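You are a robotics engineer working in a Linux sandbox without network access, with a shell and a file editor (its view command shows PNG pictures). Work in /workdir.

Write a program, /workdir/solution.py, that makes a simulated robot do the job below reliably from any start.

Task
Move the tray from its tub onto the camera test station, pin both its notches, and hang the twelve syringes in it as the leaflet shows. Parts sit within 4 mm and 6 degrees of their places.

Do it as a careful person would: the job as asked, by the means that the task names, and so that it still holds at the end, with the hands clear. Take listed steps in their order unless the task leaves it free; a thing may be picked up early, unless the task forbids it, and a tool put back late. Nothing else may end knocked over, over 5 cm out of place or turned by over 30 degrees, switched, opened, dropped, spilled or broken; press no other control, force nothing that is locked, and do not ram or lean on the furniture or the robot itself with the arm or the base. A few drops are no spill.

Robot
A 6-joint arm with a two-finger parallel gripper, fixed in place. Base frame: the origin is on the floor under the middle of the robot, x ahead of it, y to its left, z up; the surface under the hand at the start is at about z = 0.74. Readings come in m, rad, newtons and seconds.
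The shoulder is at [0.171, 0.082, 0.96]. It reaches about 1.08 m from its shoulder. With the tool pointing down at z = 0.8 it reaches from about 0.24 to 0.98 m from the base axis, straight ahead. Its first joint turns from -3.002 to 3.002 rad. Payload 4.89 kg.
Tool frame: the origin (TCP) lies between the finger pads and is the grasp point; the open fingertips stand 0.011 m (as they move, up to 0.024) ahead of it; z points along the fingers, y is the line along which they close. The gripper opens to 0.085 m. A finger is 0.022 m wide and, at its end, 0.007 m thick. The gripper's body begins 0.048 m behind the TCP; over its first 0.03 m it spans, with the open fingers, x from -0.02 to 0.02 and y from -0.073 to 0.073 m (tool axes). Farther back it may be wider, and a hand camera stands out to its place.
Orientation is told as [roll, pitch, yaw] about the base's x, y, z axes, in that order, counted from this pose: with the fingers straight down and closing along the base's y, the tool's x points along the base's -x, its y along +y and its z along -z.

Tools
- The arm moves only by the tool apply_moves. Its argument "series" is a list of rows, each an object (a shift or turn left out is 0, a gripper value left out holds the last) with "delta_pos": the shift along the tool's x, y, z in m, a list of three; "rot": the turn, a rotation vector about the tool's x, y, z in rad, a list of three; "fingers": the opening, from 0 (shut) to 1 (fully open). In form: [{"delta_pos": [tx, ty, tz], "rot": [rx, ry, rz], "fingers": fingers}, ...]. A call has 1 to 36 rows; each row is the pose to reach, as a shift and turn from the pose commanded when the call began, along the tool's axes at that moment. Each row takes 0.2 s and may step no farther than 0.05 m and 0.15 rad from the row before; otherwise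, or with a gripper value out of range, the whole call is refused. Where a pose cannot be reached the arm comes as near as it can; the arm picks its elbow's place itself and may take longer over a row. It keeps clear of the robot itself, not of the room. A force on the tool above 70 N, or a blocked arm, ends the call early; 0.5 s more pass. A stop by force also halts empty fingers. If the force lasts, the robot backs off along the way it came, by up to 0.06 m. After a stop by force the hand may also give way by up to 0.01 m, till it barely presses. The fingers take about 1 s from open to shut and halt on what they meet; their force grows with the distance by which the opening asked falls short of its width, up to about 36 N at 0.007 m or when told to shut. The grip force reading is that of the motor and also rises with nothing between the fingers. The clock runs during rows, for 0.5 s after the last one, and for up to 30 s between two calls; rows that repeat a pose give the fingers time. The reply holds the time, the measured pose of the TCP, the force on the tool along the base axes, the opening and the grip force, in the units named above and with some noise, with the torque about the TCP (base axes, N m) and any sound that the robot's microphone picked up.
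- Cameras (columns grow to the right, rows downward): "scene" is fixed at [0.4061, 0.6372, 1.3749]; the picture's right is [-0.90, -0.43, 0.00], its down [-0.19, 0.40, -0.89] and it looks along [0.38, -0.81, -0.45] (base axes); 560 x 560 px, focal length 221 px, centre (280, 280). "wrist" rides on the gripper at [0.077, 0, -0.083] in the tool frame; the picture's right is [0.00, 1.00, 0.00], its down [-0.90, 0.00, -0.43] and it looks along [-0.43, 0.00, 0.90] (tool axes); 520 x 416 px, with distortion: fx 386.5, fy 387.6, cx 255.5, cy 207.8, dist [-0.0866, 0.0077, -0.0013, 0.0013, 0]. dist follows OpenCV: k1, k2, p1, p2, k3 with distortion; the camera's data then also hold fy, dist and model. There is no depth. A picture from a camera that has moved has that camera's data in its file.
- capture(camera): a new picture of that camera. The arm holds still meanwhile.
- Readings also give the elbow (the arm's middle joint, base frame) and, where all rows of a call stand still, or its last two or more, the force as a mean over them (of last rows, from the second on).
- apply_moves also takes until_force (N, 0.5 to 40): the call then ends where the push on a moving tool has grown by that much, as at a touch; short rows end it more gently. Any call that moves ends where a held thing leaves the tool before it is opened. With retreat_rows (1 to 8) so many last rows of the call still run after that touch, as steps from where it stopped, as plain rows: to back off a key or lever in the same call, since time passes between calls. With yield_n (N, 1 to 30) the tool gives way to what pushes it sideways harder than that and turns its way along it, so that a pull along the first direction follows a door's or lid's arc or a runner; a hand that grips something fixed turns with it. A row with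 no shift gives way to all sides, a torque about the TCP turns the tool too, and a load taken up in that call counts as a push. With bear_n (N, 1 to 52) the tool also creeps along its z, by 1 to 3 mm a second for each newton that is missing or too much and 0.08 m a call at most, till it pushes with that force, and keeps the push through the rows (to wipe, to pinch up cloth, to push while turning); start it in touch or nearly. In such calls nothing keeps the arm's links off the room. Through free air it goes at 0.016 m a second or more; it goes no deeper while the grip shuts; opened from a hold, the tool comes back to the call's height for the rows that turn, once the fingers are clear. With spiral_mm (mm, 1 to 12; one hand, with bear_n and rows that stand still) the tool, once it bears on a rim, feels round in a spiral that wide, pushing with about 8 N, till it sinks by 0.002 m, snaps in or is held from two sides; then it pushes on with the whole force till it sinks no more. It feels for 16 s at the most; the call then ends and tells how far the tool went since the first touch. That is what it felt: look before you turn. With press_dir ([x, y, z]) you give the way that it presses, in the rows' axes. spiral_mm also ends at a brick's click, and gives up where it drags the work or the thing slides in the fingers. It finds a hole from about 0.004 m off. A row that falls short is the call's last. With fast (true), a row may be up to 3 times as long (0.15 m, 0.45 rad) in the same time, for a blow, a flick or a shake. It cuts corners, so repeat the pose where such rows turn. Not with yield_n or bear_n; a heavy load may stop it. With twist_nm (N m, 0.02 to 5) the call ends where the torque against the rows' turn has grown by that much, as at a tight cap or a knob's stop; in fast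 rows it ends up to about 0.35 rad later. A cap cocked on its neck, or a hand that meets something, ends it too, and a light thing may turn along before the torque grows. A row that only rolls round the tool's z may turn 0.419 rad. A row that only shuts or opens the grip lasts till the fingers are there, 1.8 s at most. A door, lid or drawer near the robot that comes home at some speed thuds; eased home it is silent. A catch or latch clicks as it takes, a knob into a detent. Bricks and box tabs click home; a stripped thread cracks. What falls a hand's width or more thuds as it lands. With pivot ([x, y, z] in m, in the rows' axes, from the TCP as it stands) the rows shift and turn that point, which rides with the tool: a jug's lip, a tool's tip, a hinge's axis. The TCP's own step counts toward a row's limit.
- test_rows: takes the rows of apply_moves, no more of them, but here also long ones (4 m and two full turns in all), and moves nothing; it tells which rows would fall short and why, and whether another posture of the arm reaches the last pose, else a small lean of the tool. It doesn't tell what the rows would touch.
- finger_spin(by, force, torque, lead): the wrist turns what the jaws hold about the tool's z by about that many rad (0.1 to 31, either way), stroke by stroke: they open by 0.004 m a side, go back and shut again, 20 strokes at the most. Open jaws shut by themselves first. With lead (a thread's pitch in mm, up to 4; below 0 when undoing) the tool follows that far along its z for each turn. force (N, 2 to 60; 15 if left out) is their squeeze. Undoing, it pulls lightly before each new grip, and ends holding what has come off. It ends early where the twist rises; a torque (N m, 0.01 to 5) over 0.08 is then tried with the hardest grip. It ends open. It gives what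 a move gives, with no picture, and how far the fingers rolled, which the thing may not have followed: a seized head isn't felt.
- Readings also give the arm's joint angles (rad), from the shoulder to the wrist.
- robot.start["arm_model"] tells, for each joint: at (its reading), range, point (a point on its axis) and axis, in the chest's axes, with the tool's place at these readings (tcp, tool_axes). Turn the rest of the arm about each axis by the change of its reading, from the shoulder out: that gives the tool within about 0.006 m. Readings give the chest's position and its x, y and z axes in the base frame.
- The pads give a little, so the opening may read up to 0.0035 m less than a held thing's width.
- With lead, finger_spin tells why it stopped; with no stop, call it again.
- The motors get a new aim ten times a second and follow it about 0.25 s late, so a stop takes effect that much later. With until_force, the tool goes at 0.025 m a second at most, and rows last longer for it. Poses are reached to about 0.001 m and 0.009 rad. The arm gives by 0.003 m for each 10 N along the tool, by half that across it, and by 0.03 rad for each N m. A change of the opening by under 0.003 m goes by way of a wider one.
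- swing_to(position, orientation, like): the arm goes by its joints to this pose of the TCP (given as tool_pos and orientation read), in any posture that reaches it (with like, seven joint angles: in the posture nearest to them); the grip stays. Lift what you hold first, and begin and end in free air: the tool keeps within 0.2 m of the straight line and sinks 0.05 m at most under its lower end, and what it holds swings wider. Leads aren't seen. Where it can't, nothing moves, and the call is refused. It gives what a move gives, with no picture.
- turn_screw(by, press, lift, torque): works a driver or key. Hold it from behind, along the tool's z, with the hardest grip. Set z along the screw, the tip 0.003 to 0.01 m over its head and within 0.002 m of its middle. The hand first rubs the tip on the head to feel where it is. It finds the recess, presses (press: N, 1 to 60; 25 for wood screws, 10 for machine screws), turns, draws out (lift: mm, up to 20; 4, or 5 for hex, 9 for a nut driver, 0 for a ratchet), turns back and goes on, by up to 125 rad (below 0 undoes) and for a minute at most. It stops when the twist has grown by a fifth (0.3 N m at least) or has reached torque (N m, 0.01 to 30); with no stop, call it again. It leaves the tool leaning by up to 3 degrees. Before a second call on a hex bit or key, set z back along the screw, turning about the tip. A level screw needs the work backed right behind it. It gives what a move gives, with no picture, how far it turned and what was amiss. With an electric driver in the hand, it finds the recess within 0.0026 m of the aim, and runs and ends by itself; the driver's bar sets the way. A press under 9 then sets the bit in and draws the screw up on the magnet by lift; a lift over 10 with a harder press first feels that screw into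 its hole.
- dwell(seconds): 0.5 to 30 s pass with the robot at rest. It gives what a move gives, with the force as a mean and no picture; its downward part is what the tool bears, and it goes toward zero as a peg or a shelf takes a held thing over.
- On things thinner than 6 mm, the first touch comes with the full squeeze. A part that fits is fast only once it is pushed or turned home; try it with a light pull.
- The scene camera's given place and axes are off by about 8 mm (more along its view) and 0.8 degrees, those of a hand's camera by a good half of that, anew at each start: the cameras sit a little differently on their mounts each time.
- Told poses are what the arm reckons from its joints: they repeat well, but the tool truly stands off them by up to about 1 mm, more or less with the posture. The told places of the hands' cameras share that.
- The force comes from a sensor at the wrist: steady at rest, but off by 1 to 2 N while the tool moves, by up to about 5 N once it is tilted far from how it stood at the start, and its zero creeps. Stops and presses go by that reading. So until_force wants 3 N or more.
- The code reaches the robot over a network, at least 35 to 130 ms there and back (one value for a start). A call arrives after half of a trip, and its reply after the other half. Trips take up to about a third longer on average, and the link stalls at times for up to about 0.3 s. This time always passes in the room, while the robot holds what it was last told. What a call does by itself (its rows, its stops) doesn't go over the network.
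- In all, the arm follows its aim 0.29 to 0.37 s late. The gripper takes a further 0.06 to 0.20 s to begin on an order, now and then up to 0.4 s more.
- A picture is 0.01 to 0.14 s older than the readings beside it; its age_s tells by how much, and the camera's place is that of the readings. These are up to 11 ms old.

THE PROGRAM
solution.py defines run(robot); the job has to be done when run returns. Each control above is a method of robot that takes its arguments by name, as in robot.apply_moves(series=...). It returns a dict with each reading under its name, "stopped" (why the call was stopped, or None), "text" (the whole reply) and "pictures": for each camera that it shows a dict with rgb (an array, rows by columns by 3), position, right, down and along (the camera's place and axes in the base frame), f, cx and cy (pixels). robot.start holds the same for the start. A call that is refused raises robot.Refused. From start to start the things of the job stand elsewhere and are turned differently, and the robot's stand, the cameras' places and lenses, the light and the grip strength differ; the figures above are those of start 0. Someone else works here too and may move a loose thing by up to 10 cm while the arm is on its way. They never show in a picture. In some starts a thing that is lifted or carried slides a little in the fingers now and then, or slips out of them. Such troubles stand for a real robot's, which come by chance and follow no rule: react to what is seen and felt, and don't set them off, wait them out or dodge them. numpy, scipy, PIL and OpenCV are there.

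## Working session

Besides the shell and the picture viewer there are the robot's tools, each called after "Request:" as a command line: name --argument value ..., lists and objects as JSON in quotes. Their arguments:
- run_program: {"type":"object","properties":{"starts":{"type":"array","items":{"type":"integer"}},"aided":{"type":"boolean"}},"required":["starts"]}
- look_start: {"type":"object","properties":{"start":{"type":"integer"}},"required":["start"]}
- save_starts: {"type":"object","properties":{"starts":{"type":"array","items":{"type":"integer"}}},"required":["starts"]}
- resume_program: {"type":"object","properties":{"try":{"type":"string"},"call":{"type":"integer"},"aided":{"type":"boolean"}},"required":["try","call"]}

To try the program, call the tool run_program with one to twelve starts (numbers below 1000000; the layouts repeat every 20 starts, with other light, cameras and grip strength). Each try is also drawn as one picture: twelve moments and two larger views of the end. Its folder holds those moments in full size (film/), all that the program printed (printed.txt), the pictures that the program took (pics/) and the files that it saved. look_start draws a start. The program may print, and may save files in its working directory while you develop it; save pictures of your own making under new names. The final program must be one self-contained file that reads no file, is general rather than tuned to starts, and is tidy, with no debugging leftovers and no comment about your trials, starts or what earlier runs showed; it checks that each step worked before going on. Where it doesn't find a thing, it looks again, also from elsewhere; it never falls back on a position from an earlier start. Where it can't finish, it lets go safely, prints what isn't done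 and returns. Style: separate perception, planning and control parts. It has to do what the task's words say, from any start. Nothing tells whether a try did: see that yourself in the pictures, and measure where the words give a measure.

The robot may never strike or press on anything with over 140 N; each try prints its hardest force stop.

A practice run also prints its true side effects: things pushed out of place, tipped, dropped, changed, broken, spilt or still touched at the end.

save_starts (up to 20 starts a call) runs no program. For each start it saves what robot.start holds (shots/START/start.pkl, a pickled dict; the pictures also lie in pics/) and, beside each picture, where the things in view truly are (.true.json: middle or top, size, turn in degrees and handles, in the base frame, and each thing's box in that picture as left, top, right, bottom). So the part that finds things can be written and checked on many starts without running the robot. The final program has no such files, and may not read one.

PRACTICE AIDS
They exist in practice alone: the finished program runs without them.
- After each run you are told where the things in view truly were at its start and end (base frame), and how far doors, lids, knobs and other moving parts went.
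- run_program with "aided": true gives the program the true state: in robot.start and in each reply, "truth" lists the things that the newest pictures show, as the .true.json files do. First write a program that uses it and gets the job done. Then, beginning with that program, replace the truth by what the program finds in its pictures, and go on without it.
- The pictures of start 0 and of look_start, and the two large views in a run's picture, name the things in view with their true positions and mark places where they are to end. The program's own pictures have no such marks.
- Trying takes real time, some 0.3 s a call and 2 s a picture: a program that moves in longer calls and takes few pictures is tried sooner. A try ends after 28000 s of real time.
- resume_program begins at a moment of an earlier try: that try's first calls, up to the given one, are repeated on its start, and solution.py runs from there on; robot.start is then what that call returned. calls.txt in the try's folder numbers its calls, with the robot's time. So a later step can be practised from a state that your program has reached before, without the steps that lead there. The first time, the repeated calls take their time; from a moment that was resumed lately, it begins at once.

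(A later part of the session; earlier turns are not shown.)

```bash
cd /workdir; cat > tmp/check.py <<'EOF'
import numpy as np,sys
# per start: tray, two pins, 4 red, 4 blue, 4 green (x y in mm, from the true end report)
D={57:"619 -230 704 -144 533 -315 608 -146 565 -247 625 -260 727 -219 510 -241 661 -151 577 -308 678 -266 560 -193 613 -199 673 -213 630 -314",
58:"689 -89 775 -3 604 -174 677 -5 636 -107 696 -120 798 -77 581 -102 731 -11 649 -168 750 -125 630 -54 683 -59 744 -72 702 -174",
59:"654 -195 739 -109 569 -279 643 -112 600 -213 661 -226 763 -183 546 -207 696 -117 612 -274 714 -232 595 -160 648 -166 709 -178 666 -280",
61:"689 -89 775 -3 604 -174 678 -5 635 -107 696 -120 798 -78 582 -102 732 -11 648 -168 750 -125 630 -53 684 -59 744 -72 701 -174",
62:"725 -266 811 -180 639 -350 712 -182 671 -284 731 -296 833 -253 617 -279 766 -187 684 -345 785 -301 664 -231 719 -235 779 -248 738 -350",
63:"689 -89 775 -3 604 -174 678 -5 635 -107 695 -120 798 -78 581 -101 731 -11 647 -167 749 -126 629 -53 683 -58 744 -72 700 -173",
64:"656 -122 740 -38 569 -209 644 -38 602 -140 662 -153 764 -110 548 -134 698 -44 614 -201 716 -159 596 -86 649 -92 710 -104 668 -206",
65:"725 -195 811 -109 640 -280 714 -111 671 -214 732 -226 834 -183 618 -207 768 -117 684 -274 786 -232 665 -160 720 -165 780 -178 737 -280",
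66:"654 -195 740 -109 568 -280 642 -111 599 -213 660 -225 762 -183 545 -207 695 -117 612 -273 714 -231 594 -159 647 -165 709 -177 666 -279",
67:"795 -125 881 -39 710 -209 783 -40 741 -143 802 -156 904 -113 688 -137 837 -47 754 -204 855 -161 735 -89 789 -94 851 -107 808 -209"}
P={0:'r',2:'b',4:'g',7:'g',9:'r',11:'b',12:'b',14:'g',16:'r',19:'r',21:'g',23:'b'}
N=np.array([34*(c-2.5)+1j*y for y in (68,26,-26,-68) for c in range(6)])
def check(D):
  for s,t in D.items():
    v=np.array(t.split(),float).reshape(-1,2)@(1,1j); mid=(v[1]+v[2])/2; u=(v[2]-v[1])/abs(v[2]-v[1])
    loc=(v[3:]-mid)/u; d=abs(loc[:,None]-N); got=dict(zip(d.argmin(1).tolist(),'rrrrbbbbgggg'))
    print(s,'pattern ok' if got==P else got,'tray off %.1f mm'%abs(v[0]-mid),'worst syringe %.1f mm'%d.min(1).max(),'pin span %.0f'%abs(v[2]-v[1]))
if __name__=='__main__': check(D)
EOF
python3 tmp/check.py
```

```text
57 pattern ok tray off 0.7 mm worst syringe 1.7 mm pin span 242
58 pattern ok tray off 0.7 mm worst syringe 1.7 mm pin span 242
59 pattern ok tray off 1.0 mm worst syringe 2.4 mm pin span 240
61 pattern ok tray off 0.7 mm worst syringe 1.6 mm pin span 242
62 pattern ok tray off 1.0 mm worst syringe 2.7 mm pin span 242
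63 pattern ok tray off 0.7 mm worst syringe 1.6 mm pin span 242
64 pattern ok tray off 2.1 mm worst syringe 2.3 mm pin span 242
65 pattern ok tray off 0.7 mm worst syringe 1.8 mm pin span 242
66 pattern ok tray off 0.5 mm worst syringe 1.3 mm pin span 243
67 pattern ok tray off 1.1 mm worst syringe 1.7 mm pin span 241
```

View /workdir/runs/028_start64/film.png

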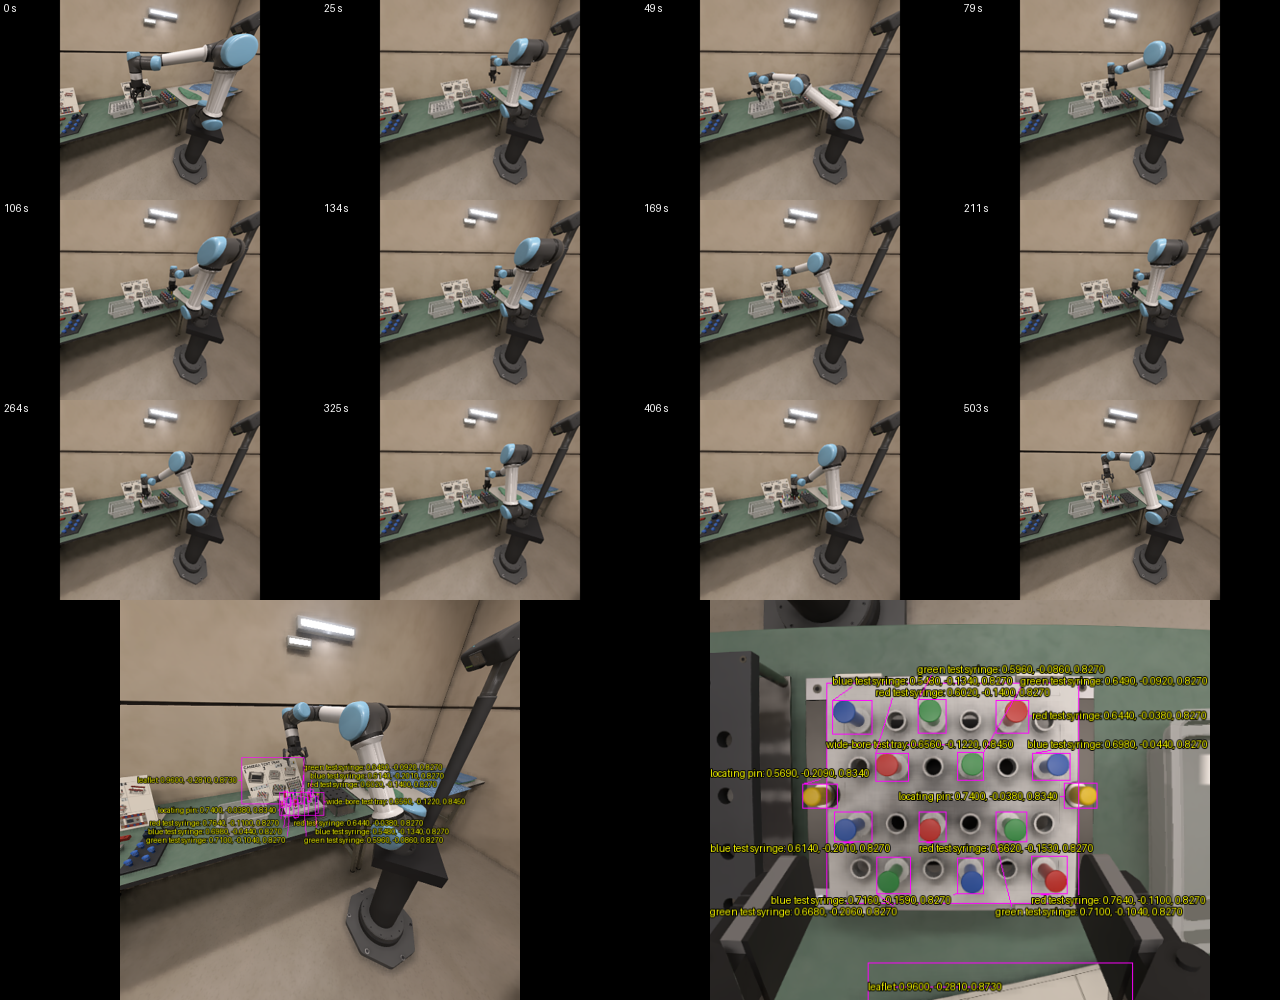

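Request:
run_program --starts '[68,69,70,71,72,73,74,75,76,80]'

```text
start 68: the program ran to its end; ended at 509 s after 316 calls; force stops 0; side effects: none; picture: runs/029_start68/film.png
truly, at the start (base frame, m): wide-bore test tray middle [0.909, 0.071, 0.826], turned -123.0 degrees; locating pin middle [0.407, -0.216, 0.841], turned 45.0 degrees; locating pin middle [0.364, -0.258, 0.841], turned 45.0 degrees; red test syringe middle [0.576, -0.357, 0.815], turned 45.0 degrees; red test syringe middle [0.537, -0.318, 0.815], turned 45.0 degrees; red test syringe middle [0.499, -0.279, 0.815], turned 45.0 degrees; red test syringe middle [0.46, -0.24, 0.815], turned 45.0 degrees; blue test syringe middle [0.541, -0.392, 0.815], turned 45.0 degrees; blue test syringe middle [0.502, -0.354, 0.815], turned 45.0 degrees; green test syringe middle [0.506, -0.428, 0.815], turned 45.0 degrees; green test syringe middle [0.467, -0.389, 0.815], turned 45.0 degrees; green test syringe middle [0.428, -0.35, 0.815], turned 45.0 degrees; green test syringe middle [0.389, -0.311, 0.815], turned 45.0 degrees; green clean-room t-shirt middle [0.22, -0.722, 0.76], its own corners (two of the hem, then the upper outer ends) [[-0.016, -0.618, 0.742], [0.185, -0.646, 0.741], [0.252, -0.708, 0.758], [0.014, -0.555, 0.745]], the middle of its top edge [0.267, -0.624, 0.747], 24% lying open
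truly, at the end (base frame, m): wide-bore test tray middle [0.653, -0.124, 0.845], turned -135.0 degrees; locating pin middle [0.74, -0.038, 0.834], turned 45.0 degrees; locating pin middle [0.568, -0.209, 0.834], turned 45.0 degrees; red test syringe middle [0.641, -0.039, 0.827], turned 45.0 degrees; red test syringe middle [0.598, -0.142, 0.827], turned 45.0 degrees; red test syringe middle [0.659, -0.154, 0.827], turned 45.0 degrees; red test syringe middle [0.761, -0.112, 0.827], turned 45.0 degrees; blue test syringe middle [0.544, -0.136, 0.827], turned 45.0 degrees; blue test syringe middle [0.694, -0.045, 0.827], turned 45.0 degrees; blue test syringe middle [0.611, -0.202, 0.827], turned 45.0 degrees; blue test syringe middle [0.713, -0.16, 0.827], turned 45.0 degrees; green test syringe middle [0.593, -0.088, 0.827], turned 45.0 degrees; green test syringe middle [0.647, -0.093, 0.827], turned 45.0 degrees; green test syringe middle [0.707, -0.106, 0.827], turned 45.0 degrees; green test syringe middle [0.665, -0.208, 0.827], turned 45.0 degrees; leaflet middle [0.868, -0.388, 0.873], turned -145.0 degrees
Done: the tray is pinned on the station and holds the syringes as the leaflet shows.

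start 69: the program ran to its end; ended at 510 s after 316 calls; force stops 0; side effects: none; picture: runs/029_start69/film.png
truly, at the start (base frame, m): wide-bore test tray middle [0.897, 0.03, 0.826], turned -128.0 degrees; locating pin middle [0.442, -0.322, 0.841], turned 45.0 degrees; locating pin middle [0.4, -0.364, 0.841], turned 45.0 degrees; red test syringe middle [0.612, -0.463, 0.815], turned 45.0 degrees; red test syringe middle [0.573, -0.424, 0.815], turned 45.0 degrees; red test syringe middle [0.534, -0.385, 0.815], turned 45.0 degrees; red test syringe middle [0.495, -0.346, 0.815], turned 45.0 degrees; blue test syringe middle [0.576, -0.499, 0.815], turned 45.0 degrees; blue test syringe middle [0.537, -0.46, 0.815], turned 45.0 degrees; blue test syringe middle [0.499, -0.421, 0.815], turned 45.0 degrees; blue test syringe middle [0.46, -0.382, 0.815], turned 45.0 degrees; green test syringe middle [0.541, -0.534, 0.815], turned 45.0 degrees; green test syringe middle [0.502, -0.495, 0.815], turned 45.0 degrees; green test syringe middle [0.463, -0.456, 0.815], turned 45.0 degrees; green test syringe middle [0.424, -0.417, 0.815], turned 45.0 degrees; test tray tub middle [0.897, 0.03, 0.788], turned -128.0 degrees
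truly, at the end (base frame, m): wide-bore test tray middle [0.69, -0.229, 0.845], turned -135.0 degrees; locating pin middle [0.776, -0.144, 0.834], turned 45.0 degrees; locating pin middle [0.604, -0.315, 0.834], turned 45.0 degrees; red test syringe middle [0.678, -0.145, 0.827], turned 45.0 degrees; red test syringe middle [0.636, -0.248, 0.827], turned 45.0 degrees; red test syringe middle [0.696, -0.259, 0.827], turned 45.0 degrees; red test syringe middle [0.799, -0.217, 0.827], turned 45.0 degrees; blue test syringe middle [0.582, -0.242, 0.827], turned 45.0 degrees; blue test syringe middle [0.732, -0.151, 0.827], turned 45.0 degrees; blue test syringe middle [0.649, -0.308, 0.827], turned 45.0 degrees; blue test syringe middle [0.751, -0.265, 0.827], turned 45.0 degrees; green test syringe middle [0.63, -0.194, 0.827], turned 45.0 degrees; green test syringe middle [0.684, -0.199, 0.827], turned 45.0 degrees; green test syringe middle [0.745, -0.211, 0.827], turned 46.0 degrees; green test syringe middle [0.703, -0.314, 0.827], turned 46.0 degrees; leaflet middle [0.966, -0.421, 0.873], turned -149.0 degrees
Done: the tray is pinned on the station and holds the syringes as the leaflet shows.

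start 70: the program ran to its end; ended at 536 s after 317 calls; force stops 0; side effects: none; picture: runs/029_start70/film.png
truly, at the start (base frame, m): wide-bore test tray middle [0.943, 0.118, 0.826], turned -144.0 degrees; locating pin middle [0.477, -0.216, 0.841], turned 45.0 degrees; locating pin middle [0.435, -0.258, 0.841], turned 45.0 degrees; red test syringe middle [0.647, -0.357, 0.815], turned 45.0 degrees; red test syringe middle [0.608, -0.318, 0.815], turned 45.0 degrees; red test syringe middle [0.569, -0.279, 0.815], turned 45.0 degrees; red test syringe middle [0.53, -0.241, 0.815], turned 45.0 degrees; blue test syringe middle [0.612, -0.393, 0.815], turned 45.0 degrees; blue test syringe middle [0.573, -0.354, 0.815], turned 45.0 degrees; blue test syringe middle [0.534, -0.315, 0.815], turned 45.0 degrees; blue test syringe middle [0.495, -0.276, 0.815], turned 45.0 degrees; green test syringe middle [0.576, -0.428, 0.815], turned 45.0 degrees; green test syringe middle [0.537, -0.389, 0.815], turned 45.0 degrees; green test syringe middle [0.498, -0.35, 0.815], turned 45.0 degrees; green test syringe middle [0.46, -0.311, 0.815], turned 45.0 degrees
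truly, at the end (base frame, m): wide-bore test tray middle [0.725, -0.124, 0.845], turned -135.0 degrees; locating pin middle [0.81, -0.038, 0.834], turned 45.0 degrees; locating pin middle [0.639, -0.209, 0.834], turned 45.0 degrees; red test syringe middle [0.714, -0.04, 0.827], turned 45.0 degrees; red test syringe middle [0.671, -0.141, 0.827], turned 45.0 degrees; red test syringe middle [0.732, -0.154, 0.827], turned 45.0 degrees; red test syringe middle [0.834, -0.112, 0.827], turned 45.0 degrees; blue test syringe middle [0.617, -0.136, 0.827], turned 45.0 degrees; blue test syringe middle [0.767, -0.045, 0.827], turned 45.0 degrees; blue test syringe middle [0.684, -0.202, 0.827], turned 45.0 degrees; blue test syringe middle [0.785, -0.16, 0.827], turned 45.0 degrees; green test syringe middle [0.666, -0.087, 0.827], turned 45.0 degrees; green test syringe middle [0.719, -0.094, 0.827], turned 45.0 degrees; green test syringe middle [0.78, -0.106, 0.827], turned 41.0 degrees; green test syringe middle [0.738, -0.208, 0.827], turned 45.0 degrees; leaflet middle [1.023, -0.334, 0.873], turned -140.0 degrees
Done: the tray is pinned on the station and holds the syringes as the leaflet shows.

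start 71: the program ran to its end; ended at 517 s after 317 calls; force stops 0; side effects: none; picture: runs/029_start71/film.png
truly, at the start (base frame, m): wide-bore test tray middle [1.036, -0.08, 0.826], turned -140.0 degrees; locating pin middle [0.513, -0.322, 0.841], turned 45.0 degrees; locating pin middle [0.47, -0.364, 0.841], turned 45.0 degrees; red test syringe middle [0.682, -0.463, 0.815], turned 45.0 degrees; red test syringe middle [0.643, -0.424, 0.815], turned 45.0 degrees; red test syringe middle [0.605, -0.385, 0.815], turned 45.0 degrees; red test syringe middle [0.566, -0.346, 0.815], turned 45.0 degrees; blue test syringe middle [0.647, -0.499, 0.815], turned 45.0 degrees; blue test syringe middle [0.53, -0.382, 0.815], turned 45.0 degrees; green test syringe middle [0.495, -0.417, 0.815], turned 45.0 degrees
truly, at the end (base frame, m): wide-bore test tray middle [0.76, -0.231, 0.845], turned -135.0 degrees; locating pin middle [0.846, -0.144, 0.834], turned 54.0 degrees; locating pin middle [0.675, -0.315, 0.834], turned 45.0 degrees; red test syringe middle [0.749, -0.147, 0.827], turned 45.0 degrees; red test syringe middle [0.706, -0.249, 0.827], turned 45.0 degrees; red test syringe middle [0.767, -0.261, 0.827], turned 45.0 degrees; red test syringe middle [0.869, -0.22, 0.827], turned 45.0 degrees; blue test syringe middle [0.652, -0.243, 0.827], turned 45.0 degrees; blue test syringe middle [0.802, -0.153, 0.827], turned 45.0 degrees; blue test syringe middle [0.719, -0.309, 0.827], turned 45.0 degrees; blue test syringe middle [0.82, -0.268, 0.827], turned 46.0 degrees; green test syringe middle [0.7, -0.195, 0.827], turned 45.0 degrees; green test syringe middle [0.755, -0.201, 0.827], turned 45.0 degrees; green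 test syringe middle [0.815, -0.214, 0.827], turned 45.0 degrees; green test syringe middle [0.773, -0.315, 0.827], turned 45.0 degrees; leaflet middle [0.973, -0.49, 0.873], turned -135.0 degrees
Done: the tray is pinned on the station and holds the syringes as the leaflet shows.

start 72: the program ran to its end; ended at 521 s after 319 calls; force stops 0; side effects: none; picture: runs/029_start72/film.png
truly, at the start (base frame, m): wide-bore test tray middle [0.95, 0.086, 0.826], turned -144.0 degrees; locating pin middle [0.407, -0.216, 0.841], turned 45.0 degrees; locating pin middle [0.364, -0.258, 0.841], turned 45.0 degrees; red test syringe middle [0.576, -0.357, 0.815], turned 45.0 degrees; red test syringe middle [0.537, -0.318, 0.815], turned 45.0 degrees; red test syringe middle [0.498, -0.279, 0.815], turned 45.0 degrees; red test syringe middle [0.46, -0.241, 0.815], turned 45.0 degrees; blue test syringe middle [0.424, -0.276, 0.815], turned 45.0 degrees; green test syringe middle [0.389, -0.311, 0.815], turned 45.0 degrees
truly, at the end (base frame, m): wide-bore test tray middle [0.654, -0.125, 0.845], turned -135.0 degrees; locating pin middle [0.74, -0.039, 0.834], turned 45.0 degrees; locating pin middle [0.568, -0.209, 0.834], turned 45.0 degrees; red test syringe middle [0.642, -0.042, 0.827], turned 45.0 degrees; red test syringe middle [0.6, -0.143, 0.827], turned 45.0 degrees; red test syringe middle [0.66, -0.156, 0.827], turned 45.0 degrees; red test syringe middle [0.762, -0.114, 0.827], turned 45.0 degrees; blue test syringe middle [0.546, -0.138, 0.827], turned 45.0 degrees; blue test syringe middle [0.696, -0.047, 0.827], turned 45.0 degrees; blue test syringe middle [0.612, -0.205, 0.827], turned 45.0 degrees; blue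 test syringe middle [0.714, -0.161, 0.827], turned 45.0 degrees; green test syringe middle [0.594, -0.09, 0.827], turned 45.0 degrees; green test syringe middle [0.647, -0.096, 0.827], turned 45.0 degrees; green test syringe middle [0.709, -0.108, 0.827], turned 45.0 degrees; green test syringe middle [0.666, -0.21, 0.827], turned 45.0 degrees; leaflet middle [0.809, -0.439, 0.873], turned -122.0 degrees
Done: the tray is pinned on the station and holds the syringes as the leaflet shows.

start 73: the program ran to its end; ended at 524 s after 317 calls; force stops 0; side effects: none; picture: runs/029_start73/film.png
truly, at the start (base frame, m): wide-bore test tray middle [1.021, 0.01, 0.826], turned -144.0 degrees; locating pin middle [0.513, -0.322, 0.841], turned 45.0 degrees; locating pin middle [0.47, -0.364, 0.841], turned 45.0 degrees; red test syringe middle [0.682, -0.463, 0.815], turned 45.0 degrees; red test syringe middle [0.643, -0.424, 0.815], turned 45.0 degrees; red test syringe middle [0.605, -0.385, 0.815], turned 45.0 degrees; red test syringe middle [0.566, -0.346, 0.815], turned 45.0 degrees; blue test syringe middle [0.647, -0.499, 0.815], turned 45.0 degrees; blue test syringe middle [0.608, -0.46, 0.815], turned 45.0 degrees; blue test syringe middle [0.569, -0.421, 0.815], turned 45.0 degrees; blue test syringe middle [0.53, -0.382, 0.815], turned 45.0 degrees; green test syringe middle [0.612, -0.534, 0.815], turned 45.0 degrees; green test syringe middle [0.573, -0.495, 0.815], turned 45.0 degrees; green test syringe middle [0.534, -0.456, 0.815], turned 45.0 degrees; green test syringe middle [0.495, -0.417, 0.815], turned 45.0 degrees
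truly, at the end (base frame, m): wide-bore test tray middle [0.76, -0.231, 0.845], turned -135.0 degrees; locating pin middle [0.846, -0.144, 0.834], turned 45.0 degrees; locating pin middle [0.674, -0.315, 0.834], turned 45.0 degrees; red test syringe middle [0.749, -0.147, 0.827], turned 45.0 degrees; red test syringe middle [0.706, -0.249, 0.827], turned 46.0 degrees; red test syringe middle [0.767, -0.261, 0.827], turned 46.0 degrees; red test syringe middle [0.869, -0.219, 0.827], turned 45.0 degrees; blue test syringe middle [0.652, -0.244, 0.827], turned 45.0 degrees; blue test syringe middle [0.802, -0.153, 0.827], turned 45.0 degrees; blue test syringe middle [0.719, -0.309, 0.827], turned 45.0 degrees; blue test syringe middle [0.821, -0.268, 0.827], turned 45.0 degrees; green test syringe middle [0.701, -0.195, 0.827], turned 45.0 degrees; green test syringe middle [0.754, -0.201, 0.827], turned 45.0 degrees; green test syringe middle [0.815, -0.214, 0.827], turned 45.0 degrees; green test syringe middle [0.772, -0.315, 0.827], turned 45.0 degrees; leaflet middle [1.062, -0.414, 0.873], turned -134.0 degrees
Done: the tray is pinned on the station and holds the syringes as the leaflet shows.

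start 74: the program ran to its end; ended at 521 s after 317 calls; force stops 0; side effects: none; picture: runs/029_start74/film.png
truly, at the start (base frame, m): wide-bore test tray middle [1.057, 0.082, 0.826], turned -132.0 degrees; locating pin middle [0.548, -0.216, 0.841], turned 45.0 degrees; locating pin middle [0.506, -0.258, 0.841], turned 45.0 degrees; red test syringe middle [0.718, -0.357, 0.815], turned 45.0 degrees; red test syringe middle [0.679, -0.318, 0.815], turned 45.0 degrees; red test syringe middle [0.64, -0.279, 0.815], turned 45.0 degrees; red test syringe middle [0.601, -0.24, 0.815], turned 45.0 degrees; blue test syringe middle [0.682, -0.392, 0.815], turned 45.0 degrees; blue test syringe middle [0.643, -0.354, 0.815], turned 45.0 degrees; blue test syringe middle [0.605, -0.315, 0.815], turned 45.0 degrees; blue test syringe middle [0.566, -0.276, 0.815], turned 45.0 degrees; green test syringe middle [0.647, -0.428, 0.815], turned 45.0 degrees; green test syringe middle [0.608, -0.389, 0.815], turned 45.0 degrees; green test syringe middle [0.569, -0.35, 0.815], turned 45.0 degrees; green test syringe middle [0.53, -0.311, 0.815], turned 45.0 degrees
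truly, at the end (base frame, m): wide-bore test tray middle [0.797, -0.124, 0.845], turned -135.0 degrees; locating pin middle [0.881, -0.038, 0.834], turned 45.0 degrees; locating pin middle [0.71, -0.209, 0.834], turned 45.0 degrees; red test syringe middle [0.786, -0.039, 0.827], turned 45.0 degrees; red test syringe middle [0.743, -0.142, 0.827], turned 45.0 degrees; red test syringe middle [0.804, -0.154, 0.827], turned 45.0 degrees; red test syringe middle [0.905, -0.112, 0.827], turned 45.0 degrees; blue test syringe middle [0.69, -0.136, 0.827], turned 45.0 degrees; blue test syringe middle [0.84, -0.045, 0.827], turned 45.0 degrees; blue test syringe middle [0.756, -0.203, 0.827], turned 45.0 degrees; blue test syringe middle [0.857, -0.16, 0.827], turned 45.0 degrees; green test syringe middle [0.738, -0.088, 0.827], turned 45.0 degrees; green test syringe middle [0.792, -0.093, 0.827], turned 45.0 degrees; green test syringe middle [0.852, -0.106, 0.827], turned 45.0 degrees; green test syringe middle [0.81, -0.208, 0.827], turned 45.0 degrees; leaflet middle [1.087, -0.271, 0.873], turned -139.0 degrees
Done: the tray is pinned on the station and holds the syringes as the leaflet shows.

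start 75: the program ran to its end; ended at 510 s after 313 calls; force stops 0; side effects: none; picture: runs/029_start75/film.png
truly, at the start (base frame, m): wide-bore test tray middle [0.986, 0.047, 0.826], turned -143.0 degrees; locating pin middle [0.442, -0.251, 0.841], turned 45.0 degrees; locating pin middle [0.4, -0.293, 0.841], turned 45.0 degrees; red test syringe middle [0.612, -0.392, 0.815], turned 45.0 degrees; red test syringe middle [0.573, -0.354, 0.815], turned 45.0 degrees; red test syringe middle [0.534, -0.315, 0.815], turned 45.0 degrees; red test syringe middle [0.495, -0.276, 0.815], turned 45.0 degrees; blue test syringe middle [0.576, -0.428, 0.815], turned 45.0 degrees; blue test syringe middle [0.537, -0.389, 0.815], turned 45.0 degrees; blue test syringe middle [0.499, -0.35, 0.815], turned 45.0 degrees; blue test syringe middle [0.46, -0.311, 0.815], turned 45.0 degrees; green test syringe middle [0.541, -0.463, 0.815], turned 45.0 degrees; green test syringe middle [0.502, -0.424, 0.815], turned 45.0 degrees; green test syringe middle [0.463, -0.385, 0.815], turned 45.0 degrees; green test syringe middle [0.424, -0.346, 0.815], turned 45.0 degrees
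truly, at the end (base frame, m): wide-bore test tray middle [0.689, -0.159, 0.845], turned -135.0 degrees; locating pin middle [0.775, -0.074, 0.834], turned 45.0 degrees; locating pin middle [0.604, -0.245, 0.834], turned 45.0 degrees; red test syringe middle [0.677, -0.076, 0.827], turned 45.0 degrees; red test syringe middle [0.635, -0.177, 0.827], turned 45.0 degrees; red test syringe middle [0.696, -0.19, 0.827], turned 45.0 degrees; red test syringe middle [0.797, -0.147, 0.827], turned 45.0 degrees; blue test syringe middle [0.581, -0.172, 0.827], turned 45.0 degrees; blue test syringe middle [0.731, -0.081, 0.827], turned 45.0 degrees; blue test syringe middle [0.648, -0.238, 0.827], turned 45.0 degrees; blue test syringe middle [0.749, -0.196, 0.827], turned 45.0 degrees; green test syringe middle [0.629, -0.124, 0.827], turned 45.0 degrees; green test syringe middle [0.683, -0.129, 0.827], turned 45.0 degrees; green test syringe middle [0.744, -0.142, 0.827], turned 45.0 degrees; green test syringe middle [0.701, -0.244, 0.827], turned 45.0 degrees; leaflet middle [0.888, -0.416, 0.873], turned -139.0 degrees
Done: the tray is pinned on the station and holds the syringes as the leaflet shows.

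start 76: the program ran to its end; ended at 500 s after 314 calls; force stops 0; side effects: none; picture: runs/029_start76/film.png
truly, at the start (base frame, m): wide-bore test tray middle [0.653, 0.209, 0.826], turned -101.0 degrees; locating pin middle [0.49, -0.365, 0.841], turned 90.0 degrees; locating pin middle [0.49, -0.425, 0.841], turned 90.0 degrees; red test syringe middle [0.71, -0.345, 0.815], turned 90.0 degrees; red test syringe middle [0.655, -0.345, 0.815], turned 90.0 degrees; red test syringe middle [0.6, -0.345, 0.815], turned 90.0 degrees; red test syringe middle [0.545, -0.345, 0.815], turned 90.0 degrees; blue test syringe middle [0.71, -0.395, 0.815], turned 90.0 degrees; blue test syringe middle [0.545, -0.395, 0.815], turned 90.0 degrees; green test syringe middle [0.6, -0.445, 0.815], turned 90.0 degrees; green test syringe middle [0.545, -0.445, 0.815], turned 90.0 degrees
truly, at the end (base frame, m): wide-bore test tray middle [0.601, -0.127, 0.845], turned -90.0 degrees; locating pin middle [0.6, -0.004, 0.834], turned 90.0 degrees; locating pin middle [0.6, -0.246, 0.834], turned 81.0 degrees; red test syringe middle [0.534, -0.076, 0.827], turned 90.0 degrees; red test syringe middle [0.576, -0.178, 0.827], turned 90.0 degrees; red test syringe middle [0.627, -0.144, 0.827], turned 90.0 degrees; red test syringe middle [0.67, -0.042, 0.827], turned 90.0 degrees; blue test syringe middle [0.534, -0.212, 0.827], turned 90.0 degrees; blue test syringe middle [0.575, -0.042, 0.827], turned 90.0 degrees; blue test syringe middle [0.627, -0.212, 0.827], turned 90.0 degrees; blue test syringe middle [0.669, -0.11, 0.827], turned 90.0 degrees; green test syringe middle [0.534, -0.144, 0.827], turned 90.0 degrees; green test syringe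 middle [0.576, -0.11, 0.827], turned 90.0 degrees; green test syringe middle [0.628, -0.076, 0.827], turned 90.0 degrees; green test syringe middle [0.67, -0.178, 0.827], turned 89.0 degrees; leaflet middle [0.933, -0.046, 0.873], turned -87.0 degrees
Done: the tray is pinned on the station and holds the syringes as the leaflet shows.

start 80: the program ran to its end; ended at 544 s after 345 calls; force stops 0; side effects: none; picture: runs/029_start80/film.png
truly, at the start (base frame, m): wide-bore test tray middle [1.042, 0.114, 0.826], turned -151.0 degrees; locating pin middle [0.548, -0.216, 0.841], turned 45.0 degrees; locating pin middle [0.506, -0.258, 0.841], turned 45.0 degrees; red test syringe middle [0.718, -0.357, 0.815], turned 45.0 degrees; red test syringe middle [0.679, -0.318, 0.815], turned 45.0 degrees; red test syringe middle [0.64, -0.279, 0.815], turned 45.0 degrees; red test syringe middle [0.601, -0.24, 0.815], turned 45.0 degrees; blue test syringe middle [0.682, -0.392, 0.815], turned 45.0 degrees; blue test syringe middle [0.605, -0.315, 0.815], turned 45.0 degrees; blue test syringe middle [0.566, -0.276, 0.815], turned 45.0 degrees; green test syringe middle [0.569, -0.35, 0.815], turned 45.0 degrees; green test syringe middle [0.53, -0.311, 0.815], turned 45.0 degrees
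truly, at the end (base frame, m): wide-bore test tray middle [0.794, -0.125, 0.845], turned -135.0 degrees; locating pin middle [0.881, -0.038, 0.834], turned 40.0 degrees; locating pin middle [0.71, -0.21, 0.834], turned 45.0 degrees; red test syringe middle [0.782, -0.041, 0.827], turned 45.0 degrees; red test syringe middle [0.74, -0.143, 0.827], turned 45.0 degrees; red test syringe middle [0.8, -0.155, 0.827], turned 45.0 degrees; red test syringe middle [0.902, -0.112, 0.827], turned 45.0 degrees; blue test syringe middle [0.686, -0.138, 0.827], turned 45.0 degrees; blue test syringe middle [0.836, -0.046, 0.827], turned 45.0 degrees; blue test syringe middle [0.753, -0.204, 0.827], turned 45.0 degrees; blue test syringe middle [0.855, -0.161, 0.827], turned 45.0 degrees; green test syringe middle [0.734, -0.089, 0.827], turned 45.0 degrees; green test syringe middle [0.787, -0.095, 0.827], turned 45.0 degrees; green test syringe middle [0.849, -0.107, 0.827], turned 45.0 degrees; green test syringe middle [0.807, -0.209, 0.827], turned 45.0 degrees; leaflet middle [0.993, -0.423, 0.873], turned -135.0 degrees
Setback: the tray doesn't lie true on the station
Done: the tray is pinned on the station and holds the syringes as the leaflet shows.
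```

```bash
cd /workdir/tmp; python3 - <<'EOF'
from check import check
check({68:"653 -124 740 -38 568 -209 641 -39 598 -142 659 -154 761 -112 544 -136 694 -45 611 -202 713 -160 593 -88 647 -93 707 -106 665 -208",
69:"690 -229 776 -144 604 -315 678 -145 636 -248 696 -259 799 -217 582 -242 732 -151 649 -308 751 -265 630 -194 684 -199 745 -211 703 -314",
70:"725 -124 810 -38 639 -209 714 -40 671 -141 732 -154 834 -112 617 -136 767 -45 684 -202 785 -160 666 -87 719 -94 780 -106 738 -208",
71:"760 -231 846 -144 675 -315 749 -147 706 -249 767 -261 869 -220 652 -243 802 -153 719 -309 820 -268 700 -195 755 -201 815 -214 773 -315",
72:"654 -125 740 -39 568 -209 642 -42 600 -143 660 -156 762 -114 546 -138 696 -47 612 -205 714 -161 594 -90 647 -96 709 -108 666 -210",
73:"760 -231 846 -144 674 -315 749 -147 706 -249 767 -261 869 -219 652 -244 802 -153 719 -309 821 -268 701 -195 754 -201 815 -214 772 -315",
74:"797 -124 881 -38 710 -209 786 -39 743 -142 804 -154 905 -112 690 -136 840 -45 756 -203 857 -160 738 -88 792 -93 852 -106 810 -208",
75:"689 -159 775 -74 604 -245 677 -76 635 -177 696 -190 797 -147 581 -172 731 -81 648 -238 749 -196 629 -124 683 -129 744 -142 701 -244",
76:"601 -127 600 -4 600 -246 534 -76 576 -178 627 -144 670 -42 534 -212 575 -42 627 -212 669 -110 534 -144 576 -110 628 -76 670 -178",
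80:"794 -125 881 -38 710 -210 782 -41 740 -143 800 -155 902 -112 686 -138 836 -46 753 -204 855 -161 734 -89 787 -95 849 -107 807 -209"})
EOF
cd /workdir; md5sum solution.py runs/029_start80/solution.py runs/028_start57/solution.py
python3 - <<'EOF'
import cv2,glob,os,numpy as np
d='/workdir/runs/029_start76/pics/'
P=sorted(glob.glob(d+'*_wrist.png'),key=lambda f:int(os.path.basename(f).split('_')[0]))
print(len(P))
ims=[cv2.rotate(cv2.imread(p),cv2.ROTATE_180) for p in (P[7],P[8],P[9],P[-1])]
cv2.imwrite('/workdir/tmp/final76.png',np.vstack([np.hstack(ims[:2]),np.hstack(ims[2:])]))
EOF
```

```text
68 pattern ok tray off 1.1 mm worst syringe 2.0 mm pin span 243
69 pattern ok tray off 0.5 mm worst syringe 1.3 mm pin span 243
70 pattern ok tray off 0.7 mm worst syringe 1.7 mm pin span 242
71 pattern ok tray off 1.6 mm worst syringe 2.5 mm pin span 242
72 pattern ok tray off 1.0 mm worst syringe 2.8 mm pin span 242
73 pattern ok tray off 1.5 mm worst syringe 2.8 mm pin span 243
74 pattern ok tray off 1.6 mm worst syringe 2.9 mm pin span 242
75 pattern ok tray off 0.7 mm worst syringe 0.8 mm pin span 242
76 pattern ok tray off 2.2 mm worst syringe 2.8 mm pin span 242
80 pattern ok tray off 1.8 mm worst syringe 2.5 mm pin span 243
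bae727ae1bf29375490963ae3c33cfe0  solution.py
bae727ae1bf29375490963ae3c33cfe0  runs/029_start80/solution.py
bae727ae1bf29375490963ae3c33cfe0  runs/028_start57/solution.py
91
```

View /workdir/tmp/final76.png

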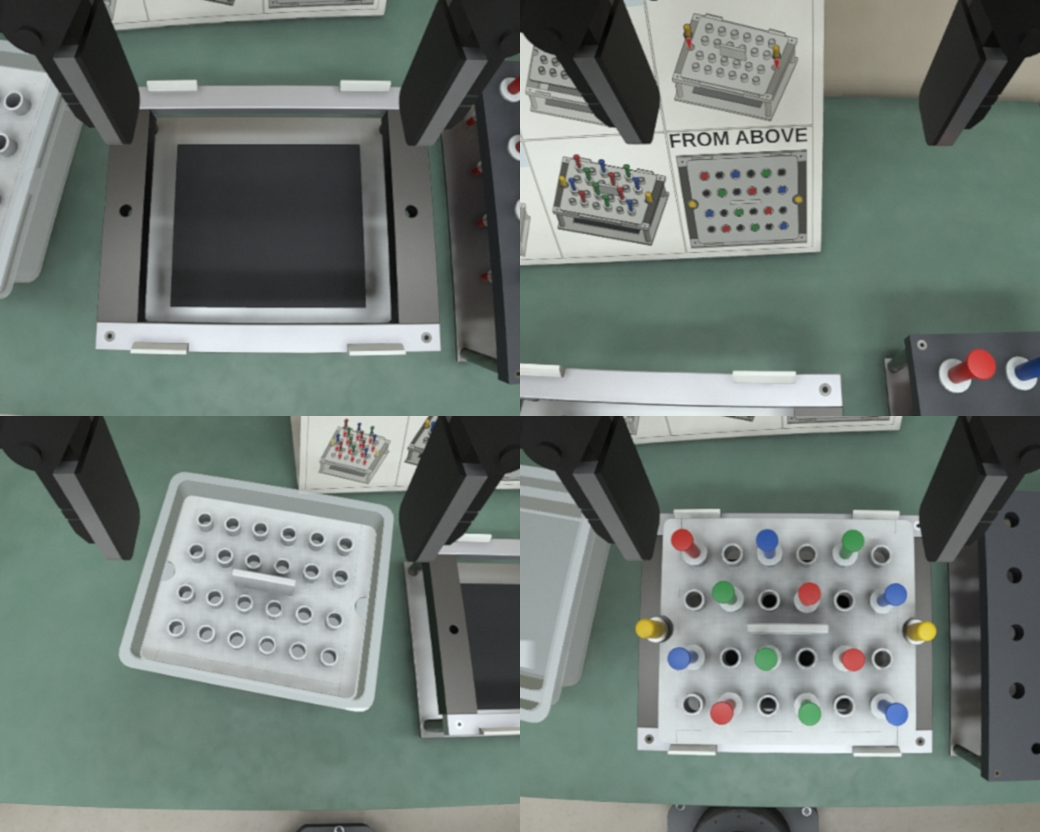

